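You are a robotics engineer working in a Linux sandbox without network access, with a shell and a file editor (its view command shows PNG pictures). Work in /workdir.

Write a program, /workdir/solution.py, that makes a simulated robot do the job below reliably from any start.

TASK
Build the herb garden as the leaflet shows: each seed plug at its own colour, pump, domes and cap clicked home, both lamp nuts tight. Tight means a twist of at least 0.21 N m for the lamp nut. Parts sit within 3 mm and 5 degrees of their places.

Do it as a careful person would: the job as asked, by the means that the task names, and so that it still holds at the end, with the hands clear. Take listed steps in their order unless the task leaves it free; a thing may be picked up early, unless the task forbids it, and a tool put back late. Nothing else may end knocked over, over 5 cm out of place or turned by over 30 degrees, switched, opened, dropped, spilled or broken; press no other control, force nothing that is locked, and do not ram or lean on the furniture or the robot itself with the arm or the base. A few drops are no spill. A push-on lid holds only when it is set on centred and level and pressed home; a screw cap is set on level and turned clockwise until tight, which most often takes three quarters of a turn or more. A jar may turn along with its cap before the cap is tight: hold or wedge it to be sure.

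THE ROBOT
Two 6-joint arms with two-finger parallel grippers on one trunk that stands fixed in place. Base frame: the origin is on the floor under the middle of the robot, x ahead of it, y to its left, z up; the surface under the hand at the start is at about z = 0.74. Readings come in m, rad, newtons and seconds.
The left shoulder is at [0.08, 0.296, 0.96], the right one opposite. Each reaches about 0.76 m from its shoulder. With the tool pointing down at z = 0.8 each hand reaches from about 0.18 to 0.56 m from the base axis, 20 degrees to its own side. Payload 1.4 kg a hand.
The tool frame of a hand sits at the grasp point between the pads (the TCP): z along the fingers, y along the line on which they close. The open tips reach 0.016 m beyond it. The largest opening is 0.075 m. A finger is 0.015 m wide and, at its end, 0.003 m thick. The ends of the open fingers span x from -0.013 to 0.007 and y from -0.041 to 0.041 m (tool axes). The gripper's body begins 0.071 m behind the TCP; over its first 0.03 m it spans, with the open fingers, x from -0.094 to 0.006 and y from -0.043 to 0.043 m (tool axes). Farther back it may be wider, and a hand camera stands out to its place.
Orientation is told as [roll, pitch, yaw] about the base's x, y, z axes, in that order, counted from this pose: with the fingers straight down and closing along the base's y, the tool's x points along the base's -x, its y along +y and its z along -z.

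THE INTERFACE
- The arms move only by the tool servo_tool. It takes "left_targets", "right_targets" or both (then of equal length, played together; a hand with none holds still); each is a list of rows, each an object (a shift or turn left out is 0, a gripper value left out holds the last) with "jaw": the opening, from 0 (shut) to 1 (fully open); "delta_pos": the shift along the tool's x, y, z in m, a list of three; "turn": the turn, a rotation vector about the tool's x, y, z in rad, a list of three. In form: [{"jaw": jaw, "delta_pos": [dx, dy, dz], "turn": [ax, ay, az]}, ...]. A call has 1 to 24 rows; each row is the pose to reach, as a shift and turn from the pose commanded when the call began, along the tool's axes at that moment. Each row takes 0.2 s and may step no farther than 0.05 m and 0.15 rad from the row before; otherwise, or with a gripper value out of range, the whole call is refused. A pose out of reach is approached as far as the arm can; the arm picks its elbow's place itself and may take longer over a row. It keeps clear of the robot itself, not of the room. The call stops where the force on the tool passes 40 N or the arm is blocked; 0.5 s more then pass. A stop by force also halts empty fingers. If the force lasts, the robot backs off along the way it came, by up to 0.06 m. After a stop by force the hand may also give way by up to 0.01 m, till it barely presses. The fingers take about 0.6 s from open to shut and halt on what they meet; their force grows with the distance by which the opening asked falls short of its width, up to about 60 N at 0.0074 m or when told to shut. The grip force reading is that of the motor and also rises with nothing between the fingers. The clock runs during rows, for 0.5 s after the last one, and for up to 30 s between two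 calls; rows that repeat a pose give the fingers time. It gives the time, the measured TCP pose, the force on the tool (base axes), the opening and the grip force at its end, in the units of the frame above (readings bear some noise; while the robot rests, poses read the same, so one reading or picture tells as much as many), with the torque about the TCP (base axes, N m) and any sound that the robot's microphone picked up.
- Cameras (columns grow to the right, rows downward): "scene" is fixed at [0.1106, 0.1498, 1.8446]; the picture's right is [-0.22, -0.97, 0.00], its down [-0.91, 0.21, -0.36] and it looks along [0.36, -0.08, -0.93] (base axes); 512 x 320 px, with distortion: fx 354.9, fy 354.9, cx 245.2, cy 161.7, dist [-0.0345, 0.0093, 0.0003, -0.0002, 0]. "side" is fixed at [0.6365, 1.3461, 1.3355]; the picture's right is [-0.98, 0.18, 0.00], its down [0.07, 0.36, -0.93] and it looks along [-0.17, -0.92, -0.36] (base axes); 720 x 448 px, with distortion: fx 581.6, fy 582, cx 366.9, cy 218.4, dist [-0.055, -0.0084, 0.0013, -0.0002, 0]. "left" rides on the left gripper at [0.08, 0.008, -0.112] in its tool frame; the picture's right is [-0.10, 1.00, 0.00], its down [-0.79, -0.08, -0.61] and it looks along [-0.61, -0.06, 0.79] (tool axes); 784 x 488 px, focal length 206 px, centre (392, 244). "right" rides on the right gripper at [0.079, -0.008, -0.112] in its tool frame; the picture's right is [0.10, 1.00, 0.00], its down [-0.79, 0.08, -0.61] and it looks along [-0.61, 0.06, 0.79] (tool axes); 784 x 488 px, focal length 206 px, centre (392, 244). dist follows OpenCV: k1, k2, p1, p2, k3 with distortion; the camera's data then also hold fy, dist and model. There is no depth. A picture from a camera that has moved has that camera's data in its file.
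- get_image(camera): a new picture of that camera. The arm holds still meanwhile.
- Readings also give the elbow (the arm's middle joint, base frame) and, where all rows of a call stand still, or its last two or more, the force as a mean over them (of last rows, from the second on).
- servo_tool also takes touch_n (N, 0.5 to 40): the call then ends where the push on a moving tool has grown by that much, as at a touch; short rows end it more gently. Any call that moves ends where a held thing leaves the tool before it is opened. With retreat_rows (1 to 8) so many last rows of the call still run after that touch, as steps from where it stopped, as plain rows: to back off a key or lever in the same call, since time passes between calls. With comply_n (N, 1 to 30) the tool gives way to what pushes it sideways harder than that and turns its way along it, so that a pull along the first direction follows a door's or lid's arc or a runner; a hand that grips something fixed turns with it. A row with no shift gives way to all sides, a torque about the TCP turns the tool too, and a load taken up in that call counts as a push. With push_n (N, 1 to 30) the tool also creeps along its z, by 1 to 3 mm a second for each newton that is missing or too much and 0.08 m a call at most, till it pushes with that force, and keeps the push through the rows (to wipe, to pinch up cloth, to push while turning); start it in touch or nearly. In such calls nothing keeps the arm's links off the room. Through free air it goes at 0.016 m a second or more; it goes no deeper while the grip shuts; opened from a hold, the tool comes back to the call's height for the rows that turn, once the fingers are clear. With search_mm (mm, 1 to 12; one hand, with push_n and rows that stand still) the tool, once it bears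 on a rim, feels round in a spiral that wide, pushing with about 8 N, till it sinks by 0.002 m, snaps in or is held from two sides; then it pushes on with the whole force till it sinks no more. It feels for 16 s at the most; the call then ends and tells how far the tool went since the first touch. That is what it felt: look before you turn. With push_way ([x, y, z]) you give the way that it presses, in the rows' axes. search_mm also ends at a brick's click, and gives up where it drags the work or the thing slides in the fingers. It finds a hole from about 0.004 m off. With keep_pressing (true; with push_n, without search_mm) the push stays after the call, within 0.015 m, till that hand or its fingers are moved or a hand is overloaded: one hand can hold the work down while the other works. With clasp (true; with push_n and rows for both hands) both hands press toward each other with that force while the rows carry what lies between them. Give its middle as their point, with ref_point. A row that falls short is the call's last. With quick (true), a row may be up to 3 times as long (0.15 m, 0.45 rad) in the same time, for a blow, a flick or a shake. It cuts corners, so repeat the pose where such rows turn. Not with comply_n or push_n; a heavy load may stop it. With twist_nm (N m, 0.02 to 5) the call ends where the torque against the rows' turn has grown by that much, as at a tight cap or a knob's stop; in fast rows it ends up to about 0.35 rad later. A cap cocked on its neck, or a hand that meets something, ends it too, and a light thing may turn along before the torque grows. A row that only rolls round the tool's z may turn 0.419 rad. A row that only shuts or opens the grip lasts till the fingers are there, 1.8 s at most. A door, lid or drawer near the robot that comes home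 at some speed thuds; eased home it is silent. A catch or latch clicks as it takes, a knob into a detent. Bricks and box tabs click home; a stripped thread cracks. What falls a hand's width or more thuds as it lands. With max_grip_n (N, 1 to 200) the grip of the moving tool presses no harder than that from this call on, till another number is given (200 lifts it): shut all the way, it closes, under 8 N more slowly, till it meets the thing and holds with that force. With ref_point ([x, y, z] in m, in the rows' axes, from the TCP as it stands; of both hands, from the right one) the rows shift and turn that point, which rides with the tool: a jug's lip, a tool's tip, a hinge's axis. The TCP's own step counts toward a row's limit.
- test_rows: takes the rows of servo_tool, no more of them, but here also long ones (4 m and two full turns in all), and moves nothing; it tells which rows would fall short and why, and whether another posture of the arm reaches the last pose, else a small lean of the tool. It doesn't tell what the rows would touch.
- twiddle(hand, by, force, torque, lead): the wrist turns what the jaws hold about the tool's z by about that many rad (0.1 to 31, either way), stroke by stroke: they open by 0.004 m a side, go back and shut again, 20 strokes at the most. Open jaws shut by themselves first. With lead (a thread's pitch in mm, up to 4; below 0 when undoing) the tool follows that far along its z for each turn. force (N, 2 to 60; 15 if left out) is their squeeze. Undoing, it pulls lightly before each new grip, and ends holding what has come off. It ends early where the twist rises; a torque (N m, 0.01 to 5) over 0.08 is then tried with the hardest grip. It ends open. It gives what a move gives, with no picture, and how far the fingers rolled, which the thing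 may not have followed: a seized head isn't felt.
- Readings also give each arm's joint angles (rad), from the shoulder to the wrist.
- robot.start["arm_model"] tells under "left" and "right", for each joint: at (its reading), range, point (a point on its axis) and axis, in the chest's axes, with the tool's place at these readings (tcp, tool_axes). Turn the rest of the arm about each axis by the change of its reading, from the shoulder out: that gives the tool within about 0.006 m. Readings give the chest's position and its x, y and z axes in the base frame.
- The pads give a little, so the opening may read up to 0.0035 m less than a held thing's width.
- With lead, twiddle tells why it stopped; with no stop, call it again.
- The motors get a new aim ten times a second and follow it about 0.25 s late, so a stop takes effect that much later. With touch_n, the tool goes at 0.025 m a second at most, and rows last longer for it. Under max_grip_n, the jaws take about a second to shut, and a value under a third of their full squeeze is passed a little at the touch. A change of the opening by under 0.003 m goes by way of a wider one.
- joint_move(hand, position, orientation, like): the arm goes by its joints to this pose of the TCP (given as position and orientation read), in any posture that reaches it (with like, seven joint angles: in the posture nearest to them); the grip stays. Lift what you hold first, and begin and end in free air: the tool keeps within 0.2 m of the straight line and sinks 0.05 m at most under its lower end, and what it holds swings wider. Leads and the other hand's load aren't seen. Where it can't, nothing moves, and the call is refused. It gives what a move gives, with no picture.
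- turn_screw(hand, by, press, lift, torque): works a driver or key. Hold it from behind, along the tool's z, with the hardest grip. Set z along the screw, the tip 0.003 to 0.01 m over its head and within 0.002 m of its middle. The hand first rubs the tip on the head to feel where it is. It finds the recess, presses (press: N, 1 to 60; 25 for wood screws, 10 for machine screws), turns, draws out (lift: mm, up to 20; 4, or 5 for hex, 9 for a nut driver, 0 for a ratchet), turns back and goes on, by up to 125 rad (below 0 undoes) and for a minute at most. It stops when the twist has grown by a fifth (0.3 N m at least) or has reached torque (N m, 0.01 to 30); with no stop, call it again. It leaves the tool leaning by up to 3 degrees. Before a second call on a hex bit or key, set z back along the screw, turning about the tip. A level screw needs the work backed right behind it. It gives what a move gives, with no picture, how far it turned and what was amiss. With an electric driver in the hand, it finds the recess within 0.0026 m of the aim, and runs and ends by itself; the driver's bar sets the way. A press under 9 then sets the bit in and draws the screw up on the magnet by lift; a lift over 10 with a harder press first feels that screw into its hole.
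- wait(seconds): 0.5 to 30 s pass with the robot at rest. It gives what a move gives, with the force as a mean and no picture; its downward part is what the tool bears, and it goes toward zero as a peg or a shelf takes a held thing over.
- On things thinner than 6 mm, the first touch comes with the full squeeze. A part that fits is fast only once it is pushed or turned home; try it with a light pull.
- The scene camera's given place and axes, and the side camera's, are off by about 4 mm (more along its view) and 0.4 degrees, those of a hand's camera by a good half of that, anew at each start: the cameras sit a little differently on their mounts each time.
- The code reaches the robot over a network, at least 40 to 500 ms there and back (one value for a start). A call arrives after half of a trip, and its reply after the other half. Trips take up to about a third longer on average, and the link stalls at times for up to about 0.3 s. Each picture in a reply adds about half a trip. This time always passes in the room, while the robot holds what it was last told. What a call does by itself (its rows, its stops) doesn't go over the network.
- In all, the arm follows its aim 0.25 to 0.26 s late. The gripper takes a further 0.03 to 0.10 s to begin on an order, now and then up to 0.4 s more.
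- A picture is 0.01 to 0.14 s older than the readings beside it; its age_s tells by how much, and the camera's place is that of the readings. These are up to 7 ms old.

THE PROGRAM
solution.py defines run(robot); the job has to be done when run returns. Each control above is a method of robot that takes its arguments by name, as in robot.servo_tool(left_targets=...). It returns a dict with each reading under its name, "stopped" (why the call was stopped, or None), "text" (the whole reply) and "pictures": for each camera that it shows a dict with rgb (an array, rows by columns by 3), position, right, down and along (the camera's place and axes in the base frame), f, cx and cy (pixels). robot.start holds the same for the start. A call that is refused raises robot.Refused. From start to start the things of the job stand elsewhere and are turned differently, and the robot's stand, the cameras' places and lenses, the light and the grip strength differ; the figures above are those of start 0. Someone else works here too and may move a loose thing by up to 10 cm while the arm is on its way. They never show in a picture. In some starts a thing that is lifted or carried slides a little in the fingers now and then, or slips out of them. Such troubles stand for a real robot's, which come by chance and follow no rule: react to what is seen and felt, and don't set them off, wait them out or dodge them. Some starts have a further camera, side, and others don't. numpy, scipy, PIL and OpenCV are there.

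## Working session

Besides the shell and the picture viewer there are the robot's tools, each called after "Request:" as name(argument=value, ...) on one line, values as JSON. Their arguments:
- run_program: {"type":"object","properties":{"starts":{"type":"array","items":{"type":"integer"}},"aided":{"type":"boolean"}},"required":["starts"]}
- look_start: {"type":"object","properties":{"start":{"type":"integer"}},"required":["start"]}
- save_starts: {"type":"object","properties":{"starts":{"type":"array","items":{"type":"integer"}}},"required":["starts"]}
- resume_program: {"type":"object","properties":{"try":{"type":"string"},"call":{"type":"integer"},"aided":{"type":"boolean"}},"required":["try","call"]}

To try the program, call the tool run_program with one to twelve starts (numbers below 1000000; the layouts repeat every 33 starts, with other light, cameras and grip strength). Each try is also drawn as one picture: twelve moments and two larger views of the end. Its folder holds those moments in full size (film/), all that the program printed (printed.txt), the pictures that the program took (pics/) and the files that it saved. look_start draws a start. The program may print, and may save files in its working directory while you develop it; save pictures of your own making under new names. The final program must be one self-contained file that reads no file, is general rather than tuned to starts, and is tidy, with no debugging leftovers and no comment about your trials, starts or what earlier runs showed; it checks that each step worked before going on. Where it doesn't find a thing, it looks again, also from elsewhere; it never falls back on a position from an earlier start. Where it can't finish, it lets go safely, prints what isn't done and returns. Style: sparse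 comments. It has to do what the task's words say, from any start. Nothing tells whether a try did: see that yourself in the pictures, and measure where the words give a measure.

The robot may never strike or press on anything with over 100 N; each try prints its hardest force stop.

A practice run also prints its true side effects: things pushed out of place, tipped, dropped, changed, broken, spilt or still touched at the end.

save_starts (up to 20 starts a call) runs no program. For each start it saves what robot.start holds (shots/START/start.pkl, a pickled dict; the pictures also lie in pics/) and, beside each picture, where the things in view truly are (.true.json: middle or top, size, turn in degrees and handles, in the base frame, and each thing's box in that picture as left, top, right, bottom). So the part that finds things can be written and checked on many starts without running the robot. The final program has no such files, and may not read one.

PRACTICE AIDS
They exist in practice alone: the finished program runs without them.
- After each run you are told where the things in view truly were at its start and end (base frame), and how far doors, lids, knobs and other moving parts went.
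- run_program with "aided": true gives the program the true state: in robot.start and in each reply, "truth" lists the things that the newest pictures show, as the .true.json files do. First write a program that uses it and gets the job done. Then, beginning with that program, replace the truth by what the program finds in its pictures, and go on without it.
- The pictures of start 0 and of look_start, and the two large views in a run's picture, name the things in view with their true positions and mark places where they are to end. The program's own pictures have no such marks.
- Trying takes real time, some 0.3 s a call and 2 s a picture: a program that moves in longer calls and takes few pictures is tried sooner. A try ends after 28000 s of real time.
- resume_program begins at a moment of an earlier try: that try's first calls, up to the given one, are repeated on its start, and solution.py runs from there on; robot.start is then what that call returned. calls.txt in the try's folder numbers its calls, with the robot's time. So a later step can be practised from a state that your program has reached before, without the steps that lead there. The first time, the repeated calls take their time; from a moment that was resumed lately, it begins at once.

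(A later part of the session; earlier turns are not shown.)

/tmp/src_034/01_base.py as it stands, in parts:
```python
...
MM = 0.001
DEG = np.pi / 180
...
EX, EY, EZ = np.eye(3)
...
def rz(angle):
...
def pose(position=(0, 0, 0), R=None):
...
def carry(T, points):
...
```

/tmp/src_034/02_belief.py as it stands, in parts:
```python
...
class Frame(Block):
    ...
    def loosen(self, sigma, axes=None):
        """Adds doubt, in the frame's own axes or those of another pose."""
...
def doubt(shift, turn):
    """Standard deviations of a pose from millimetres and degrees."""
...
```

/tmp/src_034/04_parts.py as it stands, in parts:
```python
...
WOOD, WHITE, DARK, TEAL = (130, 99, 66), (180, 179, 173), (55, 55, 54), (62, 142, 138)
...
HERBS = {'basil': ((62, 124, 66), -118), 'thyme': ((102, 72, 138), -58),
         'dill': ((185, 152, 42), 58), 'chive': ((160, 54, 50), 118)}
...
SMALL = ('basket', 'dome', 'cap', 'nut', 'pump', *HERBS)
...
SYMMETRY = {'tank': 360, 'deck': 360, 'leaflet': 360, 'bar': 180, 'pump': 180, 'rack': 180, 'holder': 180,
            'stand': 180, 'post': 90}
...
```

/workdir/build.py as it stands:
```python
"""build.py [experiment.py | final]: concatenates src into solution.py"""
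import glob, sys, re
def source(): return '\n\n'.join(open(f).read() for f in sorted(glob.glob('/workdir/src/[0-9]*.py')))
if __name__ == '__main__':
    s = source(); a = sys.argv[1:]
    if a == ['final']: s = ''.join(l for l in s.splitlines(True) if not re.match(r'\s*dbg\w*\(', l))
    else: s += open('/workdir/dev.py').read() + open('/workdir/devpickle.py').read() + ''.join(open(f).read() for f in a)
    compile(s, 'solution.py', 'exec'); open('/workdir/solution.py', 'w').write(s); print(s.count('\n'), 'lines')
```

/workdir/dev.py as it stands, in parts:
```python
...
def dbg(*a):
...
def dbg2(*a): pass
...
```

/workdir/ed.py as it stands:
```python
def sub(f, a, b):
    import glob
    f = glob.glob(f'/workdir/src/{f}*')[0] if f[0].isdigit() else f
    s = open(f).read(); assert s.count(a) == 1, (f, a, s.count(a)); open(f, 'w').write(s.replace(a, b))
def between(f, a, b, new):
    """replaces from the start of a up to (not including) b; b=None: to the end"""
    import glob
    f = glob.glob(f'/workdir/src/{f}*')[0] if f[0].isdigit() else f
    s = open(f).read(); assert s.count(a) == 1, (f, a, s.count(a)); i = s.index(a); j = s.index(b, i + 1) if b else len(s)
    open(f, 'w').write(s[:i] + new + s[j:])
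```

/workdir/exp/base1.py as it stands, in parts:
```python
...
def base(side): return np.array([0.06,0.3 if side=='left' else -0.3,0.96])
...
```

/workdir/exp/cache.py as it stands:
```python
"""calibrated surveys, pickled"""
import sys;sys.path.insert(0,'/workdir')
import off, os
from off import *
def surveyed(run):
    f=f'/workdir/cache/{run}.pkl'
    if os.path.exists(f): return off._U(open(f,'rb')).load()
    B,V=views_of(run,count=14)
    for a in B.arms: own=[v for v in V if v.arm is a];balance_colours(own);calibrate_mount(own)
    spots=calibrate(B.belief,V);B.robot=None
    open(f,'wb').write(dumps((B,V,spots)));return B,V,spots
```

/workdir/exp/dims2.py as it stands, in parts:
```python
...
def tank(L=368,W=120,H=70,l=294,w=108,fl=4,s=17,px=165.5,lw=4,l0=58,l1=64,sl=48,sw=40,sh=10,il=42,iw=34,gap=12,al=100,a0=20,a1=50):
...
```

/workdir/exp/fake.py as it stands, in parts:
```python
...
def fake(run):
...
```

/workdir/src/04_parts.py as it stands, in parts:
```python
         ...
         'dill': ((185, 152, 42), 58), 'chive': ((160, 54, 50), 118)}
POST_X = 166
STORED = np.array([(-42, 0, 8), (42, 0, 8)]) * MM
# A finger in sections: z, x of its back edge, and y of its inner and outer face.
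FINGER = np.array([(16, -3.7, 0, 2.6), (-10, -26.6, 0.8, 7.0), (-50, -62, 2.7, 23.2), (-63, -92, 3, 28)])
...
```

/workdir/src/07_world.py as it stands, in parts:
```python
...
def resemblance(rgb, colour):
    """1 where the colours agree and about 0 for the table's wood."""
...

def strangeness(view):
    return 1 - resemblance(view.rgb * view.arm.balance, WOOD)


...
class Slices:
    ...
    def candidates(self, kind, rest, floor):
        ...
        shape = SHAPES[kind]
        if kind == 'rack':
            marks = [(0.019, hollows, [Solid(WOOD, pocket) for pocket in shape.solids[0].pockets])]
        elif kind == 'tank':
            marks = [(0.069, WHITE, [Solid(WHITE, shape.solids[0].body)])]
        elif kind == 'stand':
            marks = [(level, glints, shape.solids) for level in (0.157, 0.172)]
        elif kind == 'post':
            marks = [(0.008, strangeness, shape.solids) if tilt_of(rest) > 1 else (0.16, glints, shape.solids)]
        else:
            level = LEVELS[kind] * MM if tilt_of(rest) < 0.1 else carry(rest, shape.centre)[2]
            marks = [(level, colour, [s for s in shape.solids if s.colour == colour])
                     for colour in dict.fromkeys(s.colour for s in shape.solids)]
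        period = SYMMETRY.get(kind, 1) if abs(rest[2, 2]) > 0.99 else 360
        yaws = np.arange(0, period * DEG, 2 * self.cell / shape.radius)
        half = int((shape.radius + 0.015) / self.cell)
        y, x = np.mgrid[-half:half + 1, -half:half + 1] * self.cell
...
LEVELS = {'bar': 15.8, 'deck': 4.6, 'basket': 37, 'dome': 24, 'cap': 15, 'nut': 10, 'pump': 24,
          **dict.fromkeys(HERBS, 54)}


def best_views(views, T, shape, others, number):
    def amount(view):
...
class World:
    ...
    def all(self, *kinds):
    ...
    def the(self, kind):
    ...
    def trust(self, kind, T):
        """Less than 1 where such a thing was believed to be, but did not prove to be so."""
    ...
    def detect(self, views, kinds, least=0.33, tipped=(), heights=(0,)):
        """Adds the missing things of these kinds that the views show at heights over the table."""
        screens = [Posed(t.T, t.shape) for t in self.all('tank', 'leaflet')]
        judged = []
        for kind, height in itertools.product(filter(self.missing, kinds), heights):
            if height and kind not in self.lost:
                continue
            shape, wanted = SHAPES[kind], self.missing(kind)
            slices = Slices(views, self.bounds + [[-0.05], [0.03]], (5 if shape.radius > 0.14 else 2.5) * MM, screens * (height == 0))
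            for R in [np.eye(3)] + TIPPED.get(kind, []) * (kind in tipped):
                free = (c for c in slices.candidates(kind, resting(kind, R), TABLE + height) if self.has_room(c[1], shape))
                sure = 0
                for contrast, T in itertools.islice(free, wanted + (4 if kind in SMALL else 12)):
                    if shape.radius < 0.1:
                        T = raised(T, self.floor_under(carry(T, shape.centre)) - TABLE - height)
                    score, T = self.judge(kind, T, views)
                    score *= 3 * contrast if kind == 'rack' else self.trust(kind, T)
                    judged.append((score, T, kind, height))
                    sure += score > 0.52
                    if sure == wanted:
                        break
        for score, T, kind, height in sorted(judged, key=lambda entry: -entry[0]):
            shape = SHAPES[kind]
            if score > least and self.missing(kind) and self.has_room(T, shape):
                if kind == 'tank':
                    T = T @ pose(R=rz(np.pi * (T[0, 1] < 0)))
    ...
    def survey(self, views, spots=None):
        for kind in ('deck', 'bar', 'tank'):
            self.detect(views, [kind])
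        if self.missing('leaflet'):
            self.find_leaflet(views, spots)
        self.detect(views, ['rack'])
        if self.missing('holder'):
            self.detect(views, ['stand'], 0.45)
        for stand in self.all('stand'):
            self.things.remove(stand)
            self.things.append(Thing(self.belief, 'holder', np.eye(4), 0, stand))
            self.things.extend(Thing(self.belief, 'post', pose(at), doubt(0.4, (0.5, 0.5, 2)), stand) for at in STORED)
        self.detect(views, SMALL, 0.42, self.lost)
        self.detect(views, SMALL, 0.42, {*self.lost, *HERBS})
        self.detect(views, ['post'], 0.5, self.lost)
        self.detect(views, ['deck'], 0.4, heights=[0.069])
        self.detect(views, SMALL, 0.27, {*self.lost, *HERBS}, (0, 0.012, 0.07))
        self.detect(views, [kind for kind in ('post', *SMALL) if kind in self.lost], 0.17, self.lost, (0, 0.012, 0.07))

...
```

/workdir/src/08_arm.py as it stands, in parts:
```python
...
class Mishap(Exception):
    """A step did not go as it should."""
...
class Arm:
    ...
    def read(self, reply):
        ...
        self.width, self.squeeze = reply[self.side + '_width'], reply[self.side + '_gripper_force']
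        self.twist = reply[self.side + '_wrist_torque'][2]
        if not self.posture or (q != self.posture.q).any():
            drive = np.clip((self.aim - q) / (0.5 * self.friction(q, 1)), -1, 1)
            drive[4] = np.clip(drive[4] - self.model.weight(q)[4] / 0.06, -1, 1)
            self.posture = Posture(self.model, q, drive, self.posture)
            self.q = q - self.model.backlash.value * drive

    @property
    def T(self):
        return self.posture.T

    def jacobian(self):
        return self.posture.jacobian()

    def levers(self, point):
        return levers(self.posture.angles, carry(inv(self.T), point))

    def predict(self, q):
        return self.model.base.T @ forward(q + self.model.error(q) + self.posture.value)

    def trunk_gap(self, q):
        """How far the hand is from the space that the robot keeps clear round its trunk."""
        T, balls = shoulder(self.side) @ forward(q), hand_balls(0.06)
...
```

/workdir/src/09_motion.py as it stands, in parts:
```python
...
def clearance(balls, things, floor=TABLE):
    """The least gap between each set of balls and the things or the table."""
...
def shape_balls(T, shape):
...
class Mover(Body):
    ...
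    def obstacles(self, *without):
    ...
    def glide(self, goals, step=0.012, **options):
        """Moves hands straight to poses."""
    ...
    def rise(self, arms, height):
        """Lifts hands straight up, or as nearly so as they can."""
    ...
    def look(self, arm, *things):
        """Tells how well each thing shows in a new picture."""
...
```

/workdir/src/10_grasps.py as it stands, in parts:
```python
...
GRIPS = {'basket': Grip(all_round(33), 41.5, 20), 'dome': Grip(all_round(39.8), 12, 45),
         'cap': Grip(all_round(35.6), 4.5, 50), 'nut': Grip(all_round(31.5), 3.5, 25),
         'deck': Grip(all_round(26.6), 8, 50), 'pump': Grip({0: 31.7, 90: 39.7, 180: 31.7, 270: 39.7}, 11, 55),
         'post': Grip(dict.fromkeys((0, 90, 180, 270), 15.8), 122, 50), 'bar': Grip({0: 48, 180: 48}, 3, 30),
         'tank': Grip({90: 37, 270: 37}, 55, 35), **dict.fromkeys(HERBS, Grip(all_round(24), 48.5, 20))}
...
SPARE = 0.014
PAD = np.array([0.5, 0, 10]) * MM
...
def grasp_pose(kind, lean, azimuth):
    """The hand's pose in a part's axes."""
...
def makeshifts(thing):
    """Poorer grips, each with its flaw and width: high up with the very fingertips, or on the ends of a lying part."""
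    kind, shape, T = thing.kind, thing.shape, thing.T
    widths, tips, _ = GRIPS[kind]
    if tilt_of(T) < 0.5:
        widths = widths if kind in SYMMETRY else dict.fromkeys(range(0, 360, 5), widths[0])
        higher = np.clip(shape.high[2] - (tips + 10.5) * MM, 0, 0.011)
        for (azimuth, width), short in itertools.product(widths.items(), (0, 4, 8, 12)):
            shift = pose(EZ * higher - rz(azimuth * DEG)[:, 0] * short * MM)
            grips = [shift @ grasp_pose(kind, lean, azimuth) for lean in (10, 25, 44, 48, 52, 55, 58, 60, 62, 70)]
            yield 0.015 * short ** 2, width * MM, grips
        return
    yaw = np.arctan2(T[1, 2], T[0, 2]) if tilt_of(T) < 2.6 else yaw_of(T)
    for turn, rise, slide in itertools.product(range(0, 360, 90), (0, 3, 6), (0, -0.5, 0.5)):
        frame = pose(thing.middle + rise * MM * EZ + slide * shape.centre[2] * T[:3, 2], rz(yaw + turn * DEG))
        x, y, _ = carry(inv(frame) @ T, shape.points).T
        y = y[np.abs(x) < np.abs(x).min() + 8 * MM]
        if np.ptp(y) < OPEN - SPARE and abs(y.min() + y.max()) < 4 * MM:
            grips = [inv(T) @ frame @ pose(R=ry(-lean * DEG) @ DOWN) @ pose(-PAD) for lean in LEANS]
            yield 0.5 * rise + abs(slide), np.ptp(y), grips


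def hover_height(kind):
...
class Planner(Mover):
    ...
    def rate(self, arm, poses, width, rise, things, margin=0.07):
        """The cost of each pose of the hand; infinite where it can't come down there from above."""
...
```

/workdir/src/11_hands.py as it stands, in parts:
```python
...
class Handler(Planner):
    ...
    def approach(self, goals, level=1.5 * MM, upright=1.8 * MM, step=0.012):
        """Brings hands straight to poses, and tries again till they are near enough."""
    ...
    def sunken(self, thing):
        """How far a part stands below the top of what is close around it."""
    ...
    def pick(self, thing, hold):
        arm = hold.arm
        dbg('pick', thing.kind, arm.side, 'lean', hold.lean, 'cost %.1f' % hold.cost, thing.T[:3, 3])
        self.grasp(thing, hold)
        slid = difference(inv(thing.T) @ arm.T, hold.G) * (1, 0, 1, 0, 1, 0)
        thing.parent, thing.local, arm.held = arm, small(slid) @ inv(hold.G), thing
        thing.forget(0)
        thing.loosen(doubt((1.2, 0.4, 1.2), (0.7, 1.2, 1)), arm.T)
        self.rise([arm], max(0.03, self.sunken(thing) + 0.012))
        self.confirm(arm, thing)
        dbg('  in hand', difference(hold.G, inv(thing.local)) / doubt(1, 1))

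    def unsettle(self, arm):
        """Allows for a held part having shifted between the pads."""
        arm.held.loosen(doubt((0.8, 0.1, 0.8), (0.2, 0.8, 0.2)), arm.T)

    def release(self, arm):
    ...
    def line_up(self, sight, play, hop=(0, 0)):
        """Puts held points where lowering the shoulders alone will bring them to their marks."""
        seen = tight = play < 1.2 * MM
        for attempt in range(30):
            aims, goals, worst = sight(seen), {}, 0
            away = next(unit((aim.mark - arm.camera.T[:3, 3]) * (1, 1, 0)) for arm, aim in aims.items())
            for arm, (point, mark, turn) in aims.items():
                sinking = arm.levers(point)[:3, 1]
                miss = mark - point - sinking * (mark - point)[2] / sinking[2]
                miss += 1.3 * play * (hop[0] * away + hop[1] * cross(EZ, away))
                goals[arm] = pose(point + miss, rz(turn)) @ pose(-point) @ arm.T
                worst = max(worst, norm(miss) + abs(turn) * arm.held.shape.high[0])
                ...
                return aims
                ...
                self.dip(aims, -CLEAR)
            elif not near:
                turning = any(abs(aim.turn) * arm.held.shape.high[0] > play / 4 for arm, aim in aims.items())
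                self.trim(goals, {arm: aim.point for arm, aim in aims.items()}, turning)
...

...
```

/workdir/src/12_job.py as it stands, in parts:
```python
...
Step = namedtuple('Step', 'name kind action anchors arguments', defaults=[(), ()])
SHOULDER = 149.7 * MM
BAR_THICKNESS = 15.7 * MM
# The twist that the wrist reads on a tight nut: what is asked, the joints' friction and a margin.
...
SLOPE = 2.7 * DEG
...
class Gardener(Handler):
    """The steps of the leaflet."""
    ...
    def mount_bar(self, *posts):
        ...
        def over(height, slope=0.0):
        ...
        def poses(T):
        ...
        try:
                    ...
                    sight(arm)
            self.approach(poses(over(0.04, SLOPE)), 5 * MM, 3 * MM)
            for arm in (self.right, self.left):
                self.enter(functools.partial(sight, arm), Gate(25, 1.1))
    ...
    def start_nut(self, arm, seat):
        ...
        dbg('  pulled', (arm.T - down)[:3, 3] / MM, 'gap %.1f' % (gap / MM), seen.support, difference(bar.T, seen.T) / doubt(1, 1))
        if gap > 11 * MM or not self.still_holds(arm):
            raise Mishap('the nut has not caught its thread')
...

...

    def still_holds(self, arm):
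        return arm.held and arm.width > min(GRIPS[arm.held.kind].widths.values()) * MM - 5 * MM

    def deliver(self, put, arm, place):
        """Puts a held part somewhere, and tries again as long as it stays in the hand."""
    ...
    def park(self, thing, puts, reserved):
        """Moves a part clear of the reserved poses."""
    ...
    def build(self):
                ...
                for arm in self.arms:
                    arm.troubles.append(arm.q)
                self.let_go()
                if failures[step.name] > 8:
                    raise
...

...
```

Request:
resume_program(try="035_start317", call=521)

```text
start 317: the program ran to its end; ended at 967 s after 60 calls; force stops 0; side effects: herbs lamp is still touched; picture: runs/038_start317/film.png
truly, at the start (base frame, m): garden tank middle [0.535, 0.004, 0.775], turned 89.0 degrees; pod deck middle [0.5, 0.282, 0.751], turned 6.0 degrees; pod basket middle [0.255, 0.542, 0.764], turned 5.0 degrees; basil seed plug middle [0.338, -0.235, 0.776], turned -88.0 degrees; pod basket middle [0.439, 0.439, 0.764], turned -105.0 degrees; thyme seed plug middle [0.366, -0.044, 0.77], turned -52.0 degrees; pod basket middle [0.464, 0.518, 0.764], turned 163.0 degrees; dill seed plug middle [0.602, -0.237, 0.77], turned -18.0 degrees; pod basket middle [0.257, 0.325, 0.764], turned 38.0 degrees; chive seed plug middle [0.265, -0.201, 0.77], turned 18.0 degrees; lamp bar middle [0.251, 0.033, 0.748], turned -91.0 degrees; lamp post middle [0.45, -0.398, 0.835], turned -122.0 degrees; lamp post middle [0.522, -0.442, 0.835], turned -122.0 degrees; water pump middle [0.348, 0.136, 0.758], turned 25.0 degrees; pod dome middle [0.333, -0.426, 0.758], turned 160.0 degrees; pod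 dome middle [0.347, -0.35, 0.758], turned 56.0 degrees
truly, at the end (base frame, m): garden tank middle [0.403, 0.001, 0.775], turned 90.0 degrees; pod deck middle [0.402, 0.001, 0.813], turned 90.0 degrees; pod basket middle [0.401, 0.12, 0.795], turned -57.0 degrees; basil seed plug middle [0.402, -0.117, 0.805], turned -61.0 degrees; pod basket middle [0.401, -0.057, 0.795], turned -161.0 degrees; thyme seed plug middle [0.4, -0.057, 0.805], turned -58.0 degrees; pod basket middle [0.402, 0.059, 0.795], turned 96.0 degrees; dill seed plug middle [0.401, 0.059, 0.805], turned 21.0 degrees; pod basket middle [0.402, -0.117, 0.795], turned -88.0 degrees; chive seed plug middle [0.4, 0.12, 0.805], turned 64.0 degrees; lamp bar middle [0.249, 0.033, 0.749], turned -91.0 degrees; lamp post middle [0.403, -0.165, 0.867], turned -90.0 degrees; lamp post middle [0.403, 0.167, 0.867], turned 0.0 degrees; pod dome middle [0.401, 0.12, 0.829], turned -59.0 degrees; pod dome middle [0.401, -0.057, 0.829], turned 116.0 degrees; pod dome middle [0.402, -0.117, 0.829], turned -60.0 degrees
  ~~~~~~~^^^^^^^^^^^^^
  File "solution.py", line 1332, in solve
    raise Mishap('a pose is out of reach')
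<run_path>.Mishap: a pose is out of reach
```

```bash
cd /workdir; grep "RES\|Mish" runs/038*/dbg.txt | cut -c1-330 | head -40; sed -n 1,60p src/01_base.py | grep -n JOINT
```

```text
[48 945s] RES direct rms xy [[4.7, 1.6], [1.6, 0.6], [0.6, 0.7], [0.6, 0.3]] within1.5 [0.2 0.5 1.  1. ] dz [np.float64(-0.1), np.float64(-0.4)] turn [array([3.116, 0.025, 0.164]), array([-2.518,  0.064,  1.998])]
[48 945s] RES [[0.4, 0.4, 0.7, 0.2], [1.1, 0.4, 0.4, 0.4], [2.6, 2.0, 1.2, 1.2], [3.0, 1.2, 0.6, 1.3], [3.2, 1.2, 0.7, 0.6], [6.1, 2.3, 0.8, 0.5], [3.0, 2.3, 0.8, 0.0], [8.8, 2.6, 0.9, 0.9], [8.4, 1.4, 1.4, 0.5], [4.8, 2.0, 1.5, 0.4]]
    raise Mishap('a pose is out of reach')
<run_path>.Mishap: a pose is out of reach
```

```bash
cd /workdir
PYTHONPATH=. python - <<'E'
from ed import *
sub('11',"""            elif not near:
                turning""","""            elif not near and len(goals) > 1:
                self.glide(goals)
            elif not near:
                turning""")
sub('12',"""            self.approach(poses(over(0.04, SLOPE)), 5 * MM, 3 * MM)
""","""            self.glide(poses(over(0.04, SLOPE)))
""")
sub('12',"""    def still_holds(self, arm):
        return arm.held and arm.width > min(GRIPS[arm.held.kind].widths.values()) * MM - 5 * MM

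""","")
s=open('src/12_job.py').read().replace('self.still_holds(arm)','arm.laden').replace('SHOULDER = 149.7 * MM\n','');open('src/12_job.py','w').write(s)
sub('04',"POST_X = 166\n","POST_X = 166\nSHOULDER = 149.7 * MM\n")
sub('08',"""    def jacobian(self):
        return self.posture.jacobian()
""","""    @property
    def laden(self):
        \"\"\"Whether the part that it took is still between the fingers.\"\"\"
        return self.held and self.width > 4 * MM

    def jacobian(self):
        return self.posture.jacobian()
""")
sub('11',"""        \"\"\"Allows for a held part having shifted between the pads.\"\"\"
        arm.held.loosen(doubt((0.8, 0.1, 0.8), (0.2, 0.8, 0.2)), arm.T)
""","""        \"\"\"Allows for a held part having shifted between the pads; a post can slide till they close on its stud.\"\"\"
        thing = arm.held
        if not arm.laden:
            raise Mishap(f'the {thing.kind} has slipped out of the fingers')
        slid = SHOULDER + 7 * MM - carry(inv(thing.local), PAD)[2]
        if thing.kind == 'post' and arm.width < 0.01 and slid > 5 * MM:
            thing.local = thing.local @ pose(-slid * EZ)
            thing.loosen(doubt((2, 2, 4), 2))
        thing.loosen(doubt((0.8, 0.1, 0.8), (0.2, 0.8, 0.2)), arm.T)
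""")
sub('11',"""        thing.loosen(doubt((1.2, 0.4, 1.2), (0.7, 1.2, 1)), arm.T)
        self.rise([arm], max(0.03, self.sunken(thing) + 0.012))
""","""        thing.loosen(doubt((0.9, 0.4, 0.9), (0.7, 0.9, 1)), arm.T)
        self.rise([arm], max(0.03, self.sunken(thing) + 0.012))
        self.unsettle(arm)
""")
sub('12',"""                    arm.troubles.append(arm.q)
""","""                    arm.troubles.append(arm.q)
                    arm.drag[:] = arm.FRICTION
""")
E
python build.py; timeout 400 python exp/rep.py 035_start307 544; ls cache | grep ^r_; timeout 200 python exp/rv.py -v 035_start307_544:0.41,-0.237,0.768:0.13 | cut -c1-150 | tail -30
```

```text
2686 lines
saved 035_start307 544
r_034_start264_220.pkl
r_034_start264_71.pkl
r_034_start264_786.pkl
r_034_start271_409.pkl
r_034_start278_551.pkl
r_034_start281_672.pkl
r_035_start307_544.pkl
    post [0.4973 0.0781 0.8085] support 0.28 alike 0.80 amount 584
post [ 0.4975 -0.0325] 0.1603164
    post [ 0.5015 -0.029   0.809 ] support 0.32 alike 0.80 amount 567
post [0.7475 0.1825] 0.15862334
post [ 0.65  -0.015] 0.15847528
    post [ 0.6557 -0.0163  0.7393] support 0.39 alike 0.80 amount 376
post [0.33  0.025] 0.1579613
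    post [0.3295 0.0267 0.7408] support 0.24 alike 0.80 amount 585
post [0.5    0.0325] 0.15735467
    post [0.4982 0.0349 0.8086] support 0.30 alike 0.80 amount 565
post [0.4325 0.1425] 0.15511869
post [0.4975 0.115 ] 0.1546591
post [0.735 0.04 ] 0.15376794
post [0.415  0.0425] 0.15302989
    post [0.4154 0.0401 0.7402] support 0.46 alike 0.80 amount 580
post [0.5    0.0025] 0.15160775
    post [0.4994 0.0023 0.8081] support 0.28 alike 0.80 amount 566
post [0.4175 0.0925] 0.1507873
    post [0.4172 0.0936 0.7395] support 0.42 alike 0.80 amount 493
post [ 0.5225 -0.195 ] 0.4904048
    post [ 0.4331 -0.2024  0.7535] support 0.69 alike 0.80 amount 304
post [ 0.4975 -0.195 ] 0.49039352
    post [ 0.5826 -0.1973  0.753 ] support 0.67 alike 0.80 amount 314
post [ 0.475 -0.195] 0.46280777
    post [ 0.5628 -0.1977  0.7542] support 0.61 alike 0.80 amount 340
post [ 0.545 -0.195] 0.42234322
    post [ 0.4559 -0.2019  0.754 ] support 0.71 alike 0.80 amount 276
pin False [-0.      0.     -5.3906 -4.7706 -1.1421 -0.    ]
found post [ 0.4559 -0.2019  0.754 ] 0.53 91
cpu 3.0
```

View /workdir/v/a.png

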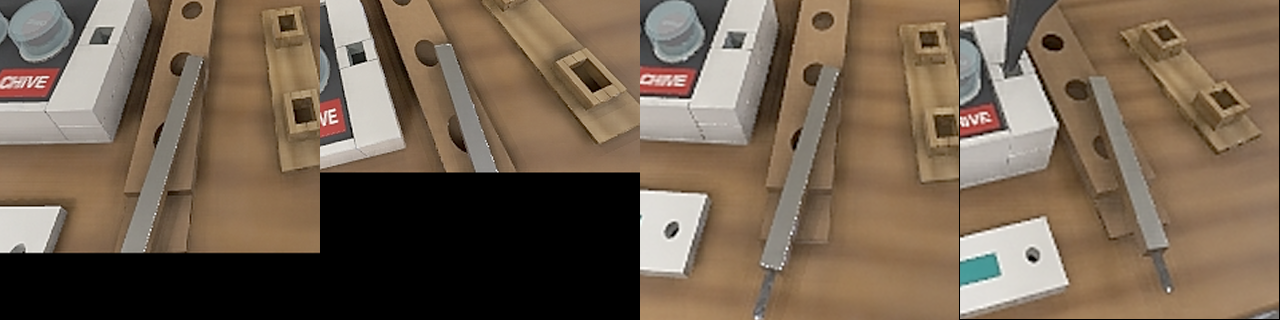

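```bash
cd /workdir && PYTHONPATH=. python - <<'E'
from ed import *
sub('07',"""def strangeness(view):
    return 1 - resemblance(view.rgb * view.arm.balance, WOOD)
""","""def streaks(view):
    wood = cv2.GaussianBlur(resemblance(view.rgb * view.arm.balance, WOOD), (0, 0), 1)
    return cv2.morphologyEx(wood, cv2.MORPH_BLACKHAT, np.ones((19, 19), np.uint8))
""")
sub('07',"(0.008, strangeness, shape.solids)","(0.011, streaks, shape.solids)")
sub('07',"screens * (height == 0))","screens * (height < 0.05))")
sub('07',"""                    score *= 3 * contrast if kind == 'rack' else self.trust(kind, T)
""","""                    score *= self.trust(kind, T) * {'rack': 3 * contrast, 'post': min(1, 2.5 * contrast)}.get(kind, 1)
                    dbg2('      score', score)
""")
s=open('src/07_world.py').read().replace('(0, 0.012, 0.07)','FLOORS');open('src/07_world.py','w').write(s)
sub('07',"""          **dict.fromkeys(HERBS, 54)}
""","""          **dict.fromkeys(HERBS, 54)}
# What falls comes to lie on the table, on the rack or the bar, or on the tank.
FLOORS = (0, 0.02, 0.07)
""")
E
python build.py; timeout 200 python exp/rv.py -v 035_start307_544 034_start278_551 034_start264_786 | grep "==\|^post\|score\|found\|cpu" | awk '/^post/{p=$0;next} /score/{if($2>0.2)print p,$2;next} {print}' | cut -c1-120;  timeout 200 python exp/rv.py 034_start271_409
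```

```text
2690 lines
== 035_start307_544 14
post [ 0.4025 -0.24  ] 0.37503508 0.6339481439770684
found post [ 0.4886 -0.2522  0.7665] 0.63 90
cpu 9.3
== 034_start278_551 14
post [0.305 0.13 ] 0.2848022 0.3560816575539872
post [0.3175 0.1525] 0.28344893 0.3432247288970024
post [0.3275 0.17  ] 0.25091046 0.2712480310323403
post [0.295  0.1125] 0.22437009 0.28479058852495376
post [0.305 0.13 ] 0.2848022 0.3560816575539872
post [0.3175 0.1525] 0.28344893 0.3432247288970024
post [0.3275 0.17  ] 0.25091046 0.2712480310323403
post [0.295  0.1125] 0.22437009 0.28479058852495376
found post [0.3465 0.2098 0.7458] 0.36 90
cpu 11.5
== 034_start264_786 14
post [0.3575 0.3225] 0.3399428 0.5491399939713316
found post [0.2718 0.3218 0.7465] 0.55 90
cpu 2.5
== 034_start271_409 14
in its seat? 0.08826987127569293
found basket [ 0.5271 -0.1148  0.8187] 0.31 76
cpu 7.2
```

```bash
cd /workdir && sed -n 88,174p src/01_base.py; timeout 200 python exp/top.py 025_start127 2>&1 | tail -5
```

```text
def yaw_of(T):
    return np.arctan2(T[1, 0] - T[0, 1], T[0, 0] + T[1, 1])


def tilt_of(T):
    return np.arccos(np.clip(T[2, 2], -1, 1))


def adjoint(T):
    A = np.zeros((6, 6))
    A[:3, :3] = A[3:, 3:] = T[:3, :3]
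    A[:3, 3:] = cross(T[:3, 3], T[:3, :3].T).T
    return A


# ---------------------------------------------------------------- kinematics

SIDES = {'left': 1, 'right': -1}
UPPER_ARM, FOREARM, WRIST = 0.264, np.array([0.245, 0, 0.06]), 0.074
STRAIGHT = np.arctan2(FOREARM[2], FOREARM[0])
TCP = np.array([0.044, 0, 0.1663])
JOINT_LOW = np.array([-2.4, -1.45, 0.52, -1.51, -1.51, -2.03])
JOINT_HIGH = np.array([2.4, 2.0, 2.95, 1.51, 1.51, 2.03])


def shoulder(side):
    return pose((0.06, 0.3 * SIDES[side], 0.96))


def linkage(q):
    """Tool pose, joint points and joint axes, all from the shoulder."""
    A = rz(q[0])
    P = A @ ry(q[1] + q[2] + q[3] - np.pi)
    R = P @ rx(q[4]) @ rz(q[5]) @ DOWN
    points = np.cumsum([np.zeros(3), 0.02 * A[:, 0], A @ ry(q[1])[:, 2] * UPPER_ARM,
                        A @ ry(q[1] + q[2] - np.pi / 2) @ FOREARM, -WRIST * P[:, 2], np.zeros(3)], axis=0)
    axes = np.array([EZ, A[:, 1], A[:, 1], A[:, 1], P[:, 0], -R[:, 2]])
    return pose(points[5] + R @ TCP, R), points, axes


def forward(q):
    return linkage(q)[0]


def levers(q, point=(0, 0, 0)):
    """How each joint shifts and turns a point that rides with the tool."""
    T, points, axes = linkage(q)
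    return np.c_[cross(axes, carry(T, np.array(point)) - points), axes].T


def folded(x, z, pitch):
    """The three parallel joints for a wrist this far out and up and a pitch of the hand, or None."""
    fore = np.hypot(FOREARM[0], FOREARM[2])
    c = (x * x + z * z - UPPER_ARM ** 2 - fore ** 2) / (2 * UPPER_ARM * fore)
    if abs(c) > 1:
        return None
    bend = np.arccos(c)
    lift = np.arctan2(x, z) - np.arctan2(fore * np.sin(bend), UPPER_ARM + fore * c)
    elbow = bend + STRAIGHT
    return lift, elbow, pitch + np.pi - lift - elbow


def inverse(T):
    """Joint angles for a tool pose from the shoulder, or None if it is too far."""
    w = T[:3, 3] - T[:3, :3] @ TCP
    azimuth = np.arctan2(w[1], w[0])
    M = rz(-azimuth) @ T[:3, :3] @ DOWN
    pitch = np.arctan2(M[0, 2], M[2, 2])
    middle = folded(np.hypot(w[0], w[1]) - 0.02 + WRIST * np.sin(pitch), w[2] + WRIST * np.cos(pitch), pitch)
    return middle and np.array([azimuth, *middle, -np.arcsin(M[1, 2]), np.arctan2(M[1, 0], M[1, 1])])


def lifted(q, height, inward=0):
    """The posture in which the wrist is this much higher and nearer, and drawn in further if need be."""
    x, _, z = linkage(q * (0, 1, 1, 1, 1, 1))[1][3] - 0.02 * EX
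    z, reach = min(z + height, max(z, 0.32)), max(0.46, np.hypot(x, z))
    middle = folded(min(max(x - inward, min(x, 0.15)), np.sqrt(reach ** 2 - z ** 2)), z, q[1:4].sum() - np.pi)
    return np.clip([q[0], *middle, *q[4:]], JOINT_LOW, JOINT_HIGH)


def joint_margin(q):
    """The room that the joints have left; the last of the elbow's stretch counts for little."""
    if q is None:
        return -1.0
    return min((q - JOINT_LOW).min(), (JOINT_HIGH - q).min(), max(q[2] - 0.63, (q[2] - JOINT_LOW[2]) / 20))
025_start127 the dome cannot be gripped where it is
[ 0.7895 -0.1483  0.74  ] r 0.744 0
```

View /workdir/v/b.png

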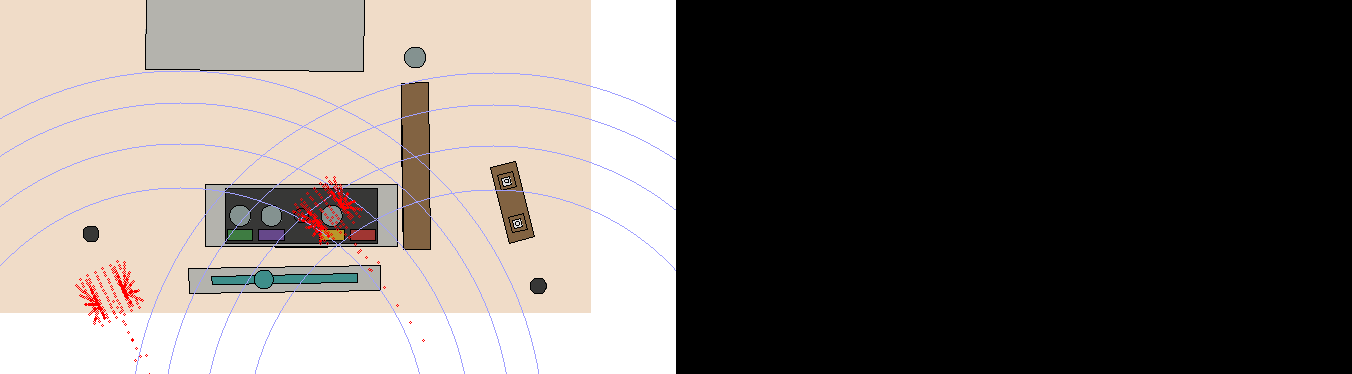

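```bash
cd /workdir && cat > exp/scan.py <<'E'
import sys;sys.path[:0]=['/workdir','/workdir/exp']
from fake import *
off.dbg=lambda *a:None
G=fake('025_start127');d=max(G.world.all('dome'),key=lambda t:t.T[0,3]);T0=d.T;a=G.right;print(T0[:3,3],a.model.base.T[:3,3],a.model.offset.value)
things=G.obstacles(d,G.world.the('tank'),*G.world.all(*SMALL))
for dx in range(0,-70,-10):
    row=''
    for dy in range(30,-110,-10):
        d.local=pose((dx*MM,dy*MM,0))@T0
        if clearance(shape_balls(d.T,d.shape),things,0)<0.002: row+='  ###';continue
        best=min((flaw for flaw,w,gs in makeshifts(d) if G.rate(a,[d.T@g for g in gs],w+SPARE,hover_height('dome'),things,0.002).min()<np.inf),default=None)
        row+='    .' if best is None else '%5.0f'%np.sqrt(best/0.015)
    print('%4d'%dx,row)
E
timeout 500 python exp/scan.py
```

```text
[ 0.7895 -0.1483  0.74  ] [ 0.0615 -0.2997  0.9595] [ 0.0006  0.0143 -0.0126 -0.0341  0.0254 -0.0459]
   0     .    .    .    .    .   12   12    8    8    8    4    4    4    4
 -10     .    .   12    8    8    4    0    0    0    0    0    0    0    0
 -20    12    8    4    0    0    0    0    0    0    0    0    0    0    0
 -30   ###  ###  ###  ###  ###  ###  ###    0    0    0    0    0    0    0
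 -40   ###  ###  ###  ###  ###  ###  ###  ###    0    0    0    0    0    0
 -50   ###  ###  ###  ###  ###  ###  ###  ###    0    0    0    0    0    0
 -60   ###  ###  ###  ###  ###  ###  ###  ###    0    0    0    0    0    0
```

```bash
cd /workdir && cat > exp/scan.py <<'E'
import sys;sys.path[:0]=['/workdir','/workdir/exp']
from fake import *
off.dbg=lambda *a:None
G=fake('025_start127');d=max(G.world.all('dome'),key=lambda t:t.T[0,3]);T0=d.T;a=G.right
things=G.obstacles(d,G.world.the('tank'),*G.world.all(*SMALL))
for higher in (11,15):
  for roll in (0,-8,8,-15,15):
    for short in range(0,24,2):
        gs=[(lean,az,pose(EZ*higher*MM-rz(az*DEG)[:,0]*short*MM)@grasp_pose('dome',lean,az)@pose(R=rz(roll*DEG))) for lean in range(55,70) for az in range(-20,50,3)]
        c=G.rate(a,[pose(d.T[:3,3])@g for _,_,g in gs],0.054,hover_height('dome'),things,0.002)
        if c.min()<np.inf: print(higher,roll,short,gs[c.argmin()][:2]);break
E
timeout 500 python exp/scan.py; grep -h -A6 "stretch" runs/03[45]*/dbg.txt | grep -v look | cut -c1-150 | head -40
```

```text
11 0 16 (62, 19)
11 -8 16 (62, 19)
11 8 20 (62, 22)
11 -15 14 (62, 19)
15 0 12 (64, 19)
15 -8 12 (63, 16)
15 8 18 (63, 22)
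15 -15 10 (64, 19)
15 15 20 (64, 25)
[580 968s] stretch [-0.017  0.     0.145] [ 0.311  0.96   1.101  0.841  0.263 -1.886]
[580 968s] pick post right lean 70 cost 6.4 [0.547 0.079 0.813]
[584 978s]   approach [1.669 0.25  3.087]
[585 980s]   approach [-0.158  0.918 -0.585]
[589 986s] gripped post [-15.8] spare 20
[590 987s] MISHAP post 1 the fingers did not close on the post
```

```bash
cd /workdir && PYTHONPATH=. python - <<'E'
from ed import *
sub('10',"""itertools.product(widths.items(), (0, 4, 8, 12)):""","""itertools.product(widths.items(), range(0, int(widths[0] / 2) + 3, 3)):""")
sub('10',"""(10, 25, 44, 48, 52, 55, 58, 60, 62, 70)]
            yield 0.015 * short ** 2, width * MM, grips""","""(10, 25, 44, 50, 55, 58, 60, 62, 70)]
            chord = width if kind in SYMMETRY else np.sqrt(width ** 2 - 4 * max(0, short - 6) ** 2)
            yield 0.015 * short ** 2, (width + chord) / 2 * MM, grips""")
E
cat > exp/r.py <<'E'

def main(robot):
    G = Gardener(robot); G.survey()
    d = max(G.world.all('dome'), key=lambda t: t.T[0, 3]); dbg('far', d.T[:3, 3])
    try: G.park(d, [], [])
    finally: G.look(G.right, d)
E
python build.py exp/r.py
```

```text
2697 lines
```

Request:
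run_program(starts=[127,160,193])

```text
start 127: the program ran to its end; ended at 64 s after 34 calls; force stops 0; side effects: none; picture: runs/039_start127/film.png
truly, at the start (base frame, m): garden tank middle [0.552, 0.078, 0.775], turned -94.0 degrees; pod deck middle [0.501, 0.355, 0.751], turned 2.0 degrees; pod basket middle [0.352, 0.514, 0.764], turned -117.0 degrees; basil seed plug middle [0.537, -0.156, 0.776], turned -90.0 degrees; pod basket middle [0.446, 0.549, 0.764], turned -11.0 degrees; thyme seed plug middle [0.597, -0.156, 0.776], turned -90.0 degrees; pod basket middle [0.614, 0.49, 0.764], turned -157.0 degrees; dill seed plug middle [0.638, -0.25, 0.77], turned 22.0 degrees; pod basket middle [0.519, 0.611, 0.764], turned -35.0 degrees; chive seed plug middle [0.373, -0.212, 0.77], turned -1.0 degrees; lamp bar middle [0.353, 0.097, 0.748], turned -90.0 degrees; lamp post middle [0.456, -0.352, 0.835], turned -76.0 degrees; lamp post middle [0.538, -0.331, 0.835], turned -76.0 degrees; water pump middle [0.428, 0.201, 0.758], turned 60.0 degrees; pod dome middle [0.37, -0.307, 0.758], turned 132.0 degrees; pod dome middle [0.467, -0.232, 0.758], turned -65.0 degrees
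truly, at the end (base frame, m): garden tank middle [0.552, 0.078, 0.775], turned -94.0 degrees; pod deck middle [0.501, 0.355, 0.751], turned 2.0 degrees; pod basket middle [0.352, 0.514, 0.764], turned -117.0 degrees; basil seed plug middle [0.537, -0.156, 0.776], turned -90.0 degrees; pod basket middle [0.446, 0.549, 0.764], turned -11.0 degrees; thyme seed plug middle [0.597, -0.156, 0.776], turned -90.0 degrees; pod basket middle [0.614, 0.49, 0.764], turned -157.0 degrees; dill seed plug middle [0.638, -0.25, 0.77], turned 22.0 degrees; pod basket middle [0.519, 0.611, 0.764], turned -35.0 degrees; chive seed plug middle [0.373, -0.212, 0.77], turned -1.0 degrees; lamp bar middle [0.353, 0.097, 0.748], turned -90.0 degrees; lamp post middle [0.456, -0.352, 0.835], turned -76.0 degrees; lamp post middle [0.538, -0.331, 0.835], turned -76.0 degrees; water pump middle [0.428, 0.201, 0.758], turned 60.0 degrees; pod dome middle [0.37, -0.307, 0.758], turned 132.0 degrees; pod dome middle [0.467, -0.232, 0.758], turned -65.0 degrees
.py", line 1954, in grasp
    raise Mishap(f'the fingers did not close on the {thing.kind}')
<run_path>.Mishap: the fingers did not close on the dome

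start 160: the program ran to its end; ended at 69 s after 35 calls; force stops 0; side effects: none; picture: runs/039_start160/film.png
truly, at the start (base frame, m): garden tank middle [0.552, 0.079, 0.775], turned -94.0 degrees; pod deck middle [0.501, 0.356, 0.751], turned 2.0 degrees; pod basket middle [0.352, 0.514, 0.764], turned -117.0 degrees; basil seed plug middle [0.537, -0.156, 0.776], turned -90.0 degrees; pod basket middle [0.445, 0.549, 0.764], turned -11.0 degrees; thyme seed plug middle [0.597, -0.156, 0.776], turned -90.0 degrees; pod basket middle [0.613, 0.49, 0.764], turned -157.0 degrees; dill seed plug middle [0.638, -0.25, 0.77], turned 22.0 degrees; pod basket middle [0.518, 0.611, 0.764], turned -35.0 degrees; chive seed plug middle [0.373, -0.211, 0.77], turned -1.0 degrees; lamp bar middle [0.353, 0.097, 0.748], turned -90.0 degrees; lamp post middle [0.456, -0.351, 0.835], turned -76.0 degrees; lamp post middle [0.538, -0.331, 0.835], turned -76.0 degrees; water pump middle [0.428, 0.201, 0.758], turned 60.0 degrees; pod dome middle [0.37, -0.307, 0.758], turned 132.0 degrees; pod dome middle [0.468, -0.232, 0.758], turned -65.0 degrees
truly, at the end (base frame, m): garden tank middle [0.552, 0.079, 0.775], turned -94.0 degrees; pod deck middle [0.501, 0.356, 0.751], turned 2.0 degrees; pod basket middle [0.352, 0.514, 0.764], turned -117.0 degrees; basil seed plug middle [0.537, -0.156, 0.776], turned -90.0 degrees; pod basket middle [0.445, 0.549, 0.764], turned -11.0 degrees; thyme seed plug middle [0.597, -0.156, 0.776], turned -90.0 degrees; pod basket middle [0.613, 0.49, 0.764], turned -157.0 degrees; dill seed plug middle [0.638, -0.25, 0.77], turned 22.0 degrees; pod basket middle [0.518, 0.611, 0.764], turned -35.0 degrees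; chive seed plug middle [0.373, -0.211, 0.77], turned -1.0 degrees; lamp bar middle [0.353, 0.097, 0.748], turned -90.0 degrees; lamp post middle [0.456, -0.351, 0.835], turned -76.0 degrees; lamp post middle [0.538, -0.331, 0.835], turned -76.0 degrees; water pump middle [0.428, 0.201, 0.758], turned 60.0 degrees; pod dome middle [0.37, -0.307, 0.758], turned 132.0 degrees; pod dome middle [0.468, -0.232, 0.758], turned -65.0 degrees
.py", line 1954, in grasp
    raise Mishap(f'the fingers did not close on the {thing.kind}')
<run_path>.Mishap: the fingers did not close on the dome

start 193: the program ran to its end; ended at 65 s after 34 calls; force stops 0; side effects: none; picture: runs/039_start193/film.png
truly, at the start (base frame, m): garden tank middle [0.552, 0.079, 0.775], turned -94.0 degrees; pod deck middle [0.501, 0.356, 0.751], turned 2.0 degrees; pod basket middle [0.352, 0.514, 0.764], turned -117.0 degrees; basil seed plug middle [0.537, -0.156, 0.776], turned -90.0 degrees; pod basket middle [0.445, 0.549, 0.764], turned -11.0 degrees; thyme seed plug middle [0.597, -0.156, 0.776], turned -90.0 degrees; pod basket middle [0.613, 0.49, 0.764], turned -157.0 degrees; dill seed plug middle [0.638, -0.25, 0.77], turned 22.0 degrees; pod basket middle [0.518, 0.611, 0.764], turned -35.0 degrees; chive seed plug middle [0.373, -0.211, 0.77], turned -1.0 degrees; lamp bar middle [0.353, 0.097, 0.748], turned -90.0 degrees; lamp post middle [0.456, -0.351, 0.835], turned -76.0 degrees; lamp post middle [0.538, -0.331, 0.835], turned -76.0 degrees; water pump middle [0.428, 0.201, 0.758], turned 60.0 degrees; pod dome middle [0.37, -0.307, 0.758], turned 132.0 degrees; pod dome middle [0.468, -0.232, 0.758], turned -65.0 degrees
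truly, at the end (base frame, m): garden tank middle [0.552, 0.079, 0.775], turned -94.0 degrees; pod deck middle [0.501, 0.356, 0.751], turned 2.0 degrees; pod basket middle [0.352, 0.514, 0.764], turned -117.0 degrees; basil seed plug middle [0.537, -0.156, 0.776], turned -90.0 degrees; pod basket middle [0.445, 0.549, 0.764], turned -11.0 degrees; thyme seed plug middle [0.597, -0.156, 0.776], turned -90.0 degrees; pod basket middle [0.613, 0.49, 0.764], turned -157.0 degrees; dill seed plug middle [0.638, -0.25, 0.77], turned 22.0 degrees; pod basket middle [0.518, 0.611, 0.764], turned -35.0 degrees; chive seed plug middle [0.373, -0.211, 0.77], turned -1.0 degrees; lamp bar middle [0.353, 0.097, 0.748], turned -90.0 degrees; lamp post middle [0.456, -0.351, 0.835], turned -76.0 degrees; lamp post middle [0.538, -0.331, 0.835], turned -76.0 degrees; water pump middle [0.428, 0.201, 0.758], turned 60.0 degrees; pod dome middle [0.37, -0.307, 0.758], turned 132.0 degrees; pod dome middle [0.468, -0.232, 0.758], turned -65.0 degrees
.py", line 1954, in grasp
    raise Mishap(f'the fingers did not close on the {thing.kind}')
<run_path>.Mishap: the fingers did not close on the dome
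```

```bash
cd /workdir; for r in runs/039*; do grep -A100 "far \[" $r/dbg.txt | grep -v "File\|\^\^\|^    " | cut -c1-170| sed -E 's/ [a-z]{3,4} [0-9.]+\/[0-9]+\/[0-9]+//g'; done
```

```text
[23 25s] far [ 0.79 -0.15  0.74]
[23 25s] stretch [-0.025 -0.009  0.036] [0.168 1.463 0.584 0.049 0.136 0.126]
[23 25s] pick dome right lean None cost 15.6 [ 0.79 -0.15  0.74]
[26 53s]     look r DOME 0.92/81/11
[27 55s]   approach [ 2.369 -1.262  1.94 ]
[28 57s]   approach [ 1.392 -0.367  1.366]
[32 63s] gripped dome [np.float64(-35.77482283365707)] spare 26
[34 64s]     look r DOME 0.79/42/19
[34 64s] Traceback (most recent call last):
<run_path>.Mishap: the fingers did not close on the dome

[34 64s] cpu 22.51664266
[23 27s] far [ 0.79  -0.149  0.74 ]
[23 27s] stretch [-0.028 -0.01   0.037] [0.169 1.468 0.549 0.121 0.132 0.13 ]
[23 27s] pick dome right lean None cost 14.9 [ 0.79  -0.149  0.74 ]
[26 56s]     look r DOME 0.93/92/8
[27 58s]   approach [-2.495 -2.416 -8.759]
[28 59s]   approach [ 1.234 -0.979  6.141]
[29 61s]   approach [ 0.553 -1.15   0.696]
[30 63s]   approach [-1.04  -0.404 -2.384]
[31 65s]   approach [-0.18  -0.683 -1.778]
[33 68s] gripped dome [np.float64(-32.77707918458857)] spare 26
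[35 69s]     look r DOME 0.91/50/1
[35 69s] Traceback (most recent call last):
<run_path>.Mishap: the fingers did not close on the dome

[35 69s] cpu 22.578629981
[23 26s] far [ 0.789 -0.148  0.74 ]
[23 26s] stretch [-0.022 -0.008  0.036] [0.17  1.463 0.588 0.051 0.136 0.126]
[23 26s] pick dome right lean None cost 14.4 [ 0.789 -0.148  0.74 ]
[24 50s] tight route -0.00037950852305586487 25
[26 54s]     look r DOME 0.94/87/2
[27 56s]   approach [ 4.186 -0.543  5.476]
[28 58s]   approach [-0.39  -0.799 -6.66 ]
[32 64s] gripped dome [np.float64(-37.64852106514793)] spare 26
[34 65s]     sought dome 0.55 0.91 [14.302 -2.128 -0.273 -0.043 -0.104 -0.142]
[34 65s]     look r DOME 0.92/65/0
[34 65s] Traceback (most recent call last):
<run_path>.Mishap: the fingers did not close on the dome

[34 65s] cpu 22.633675314
```

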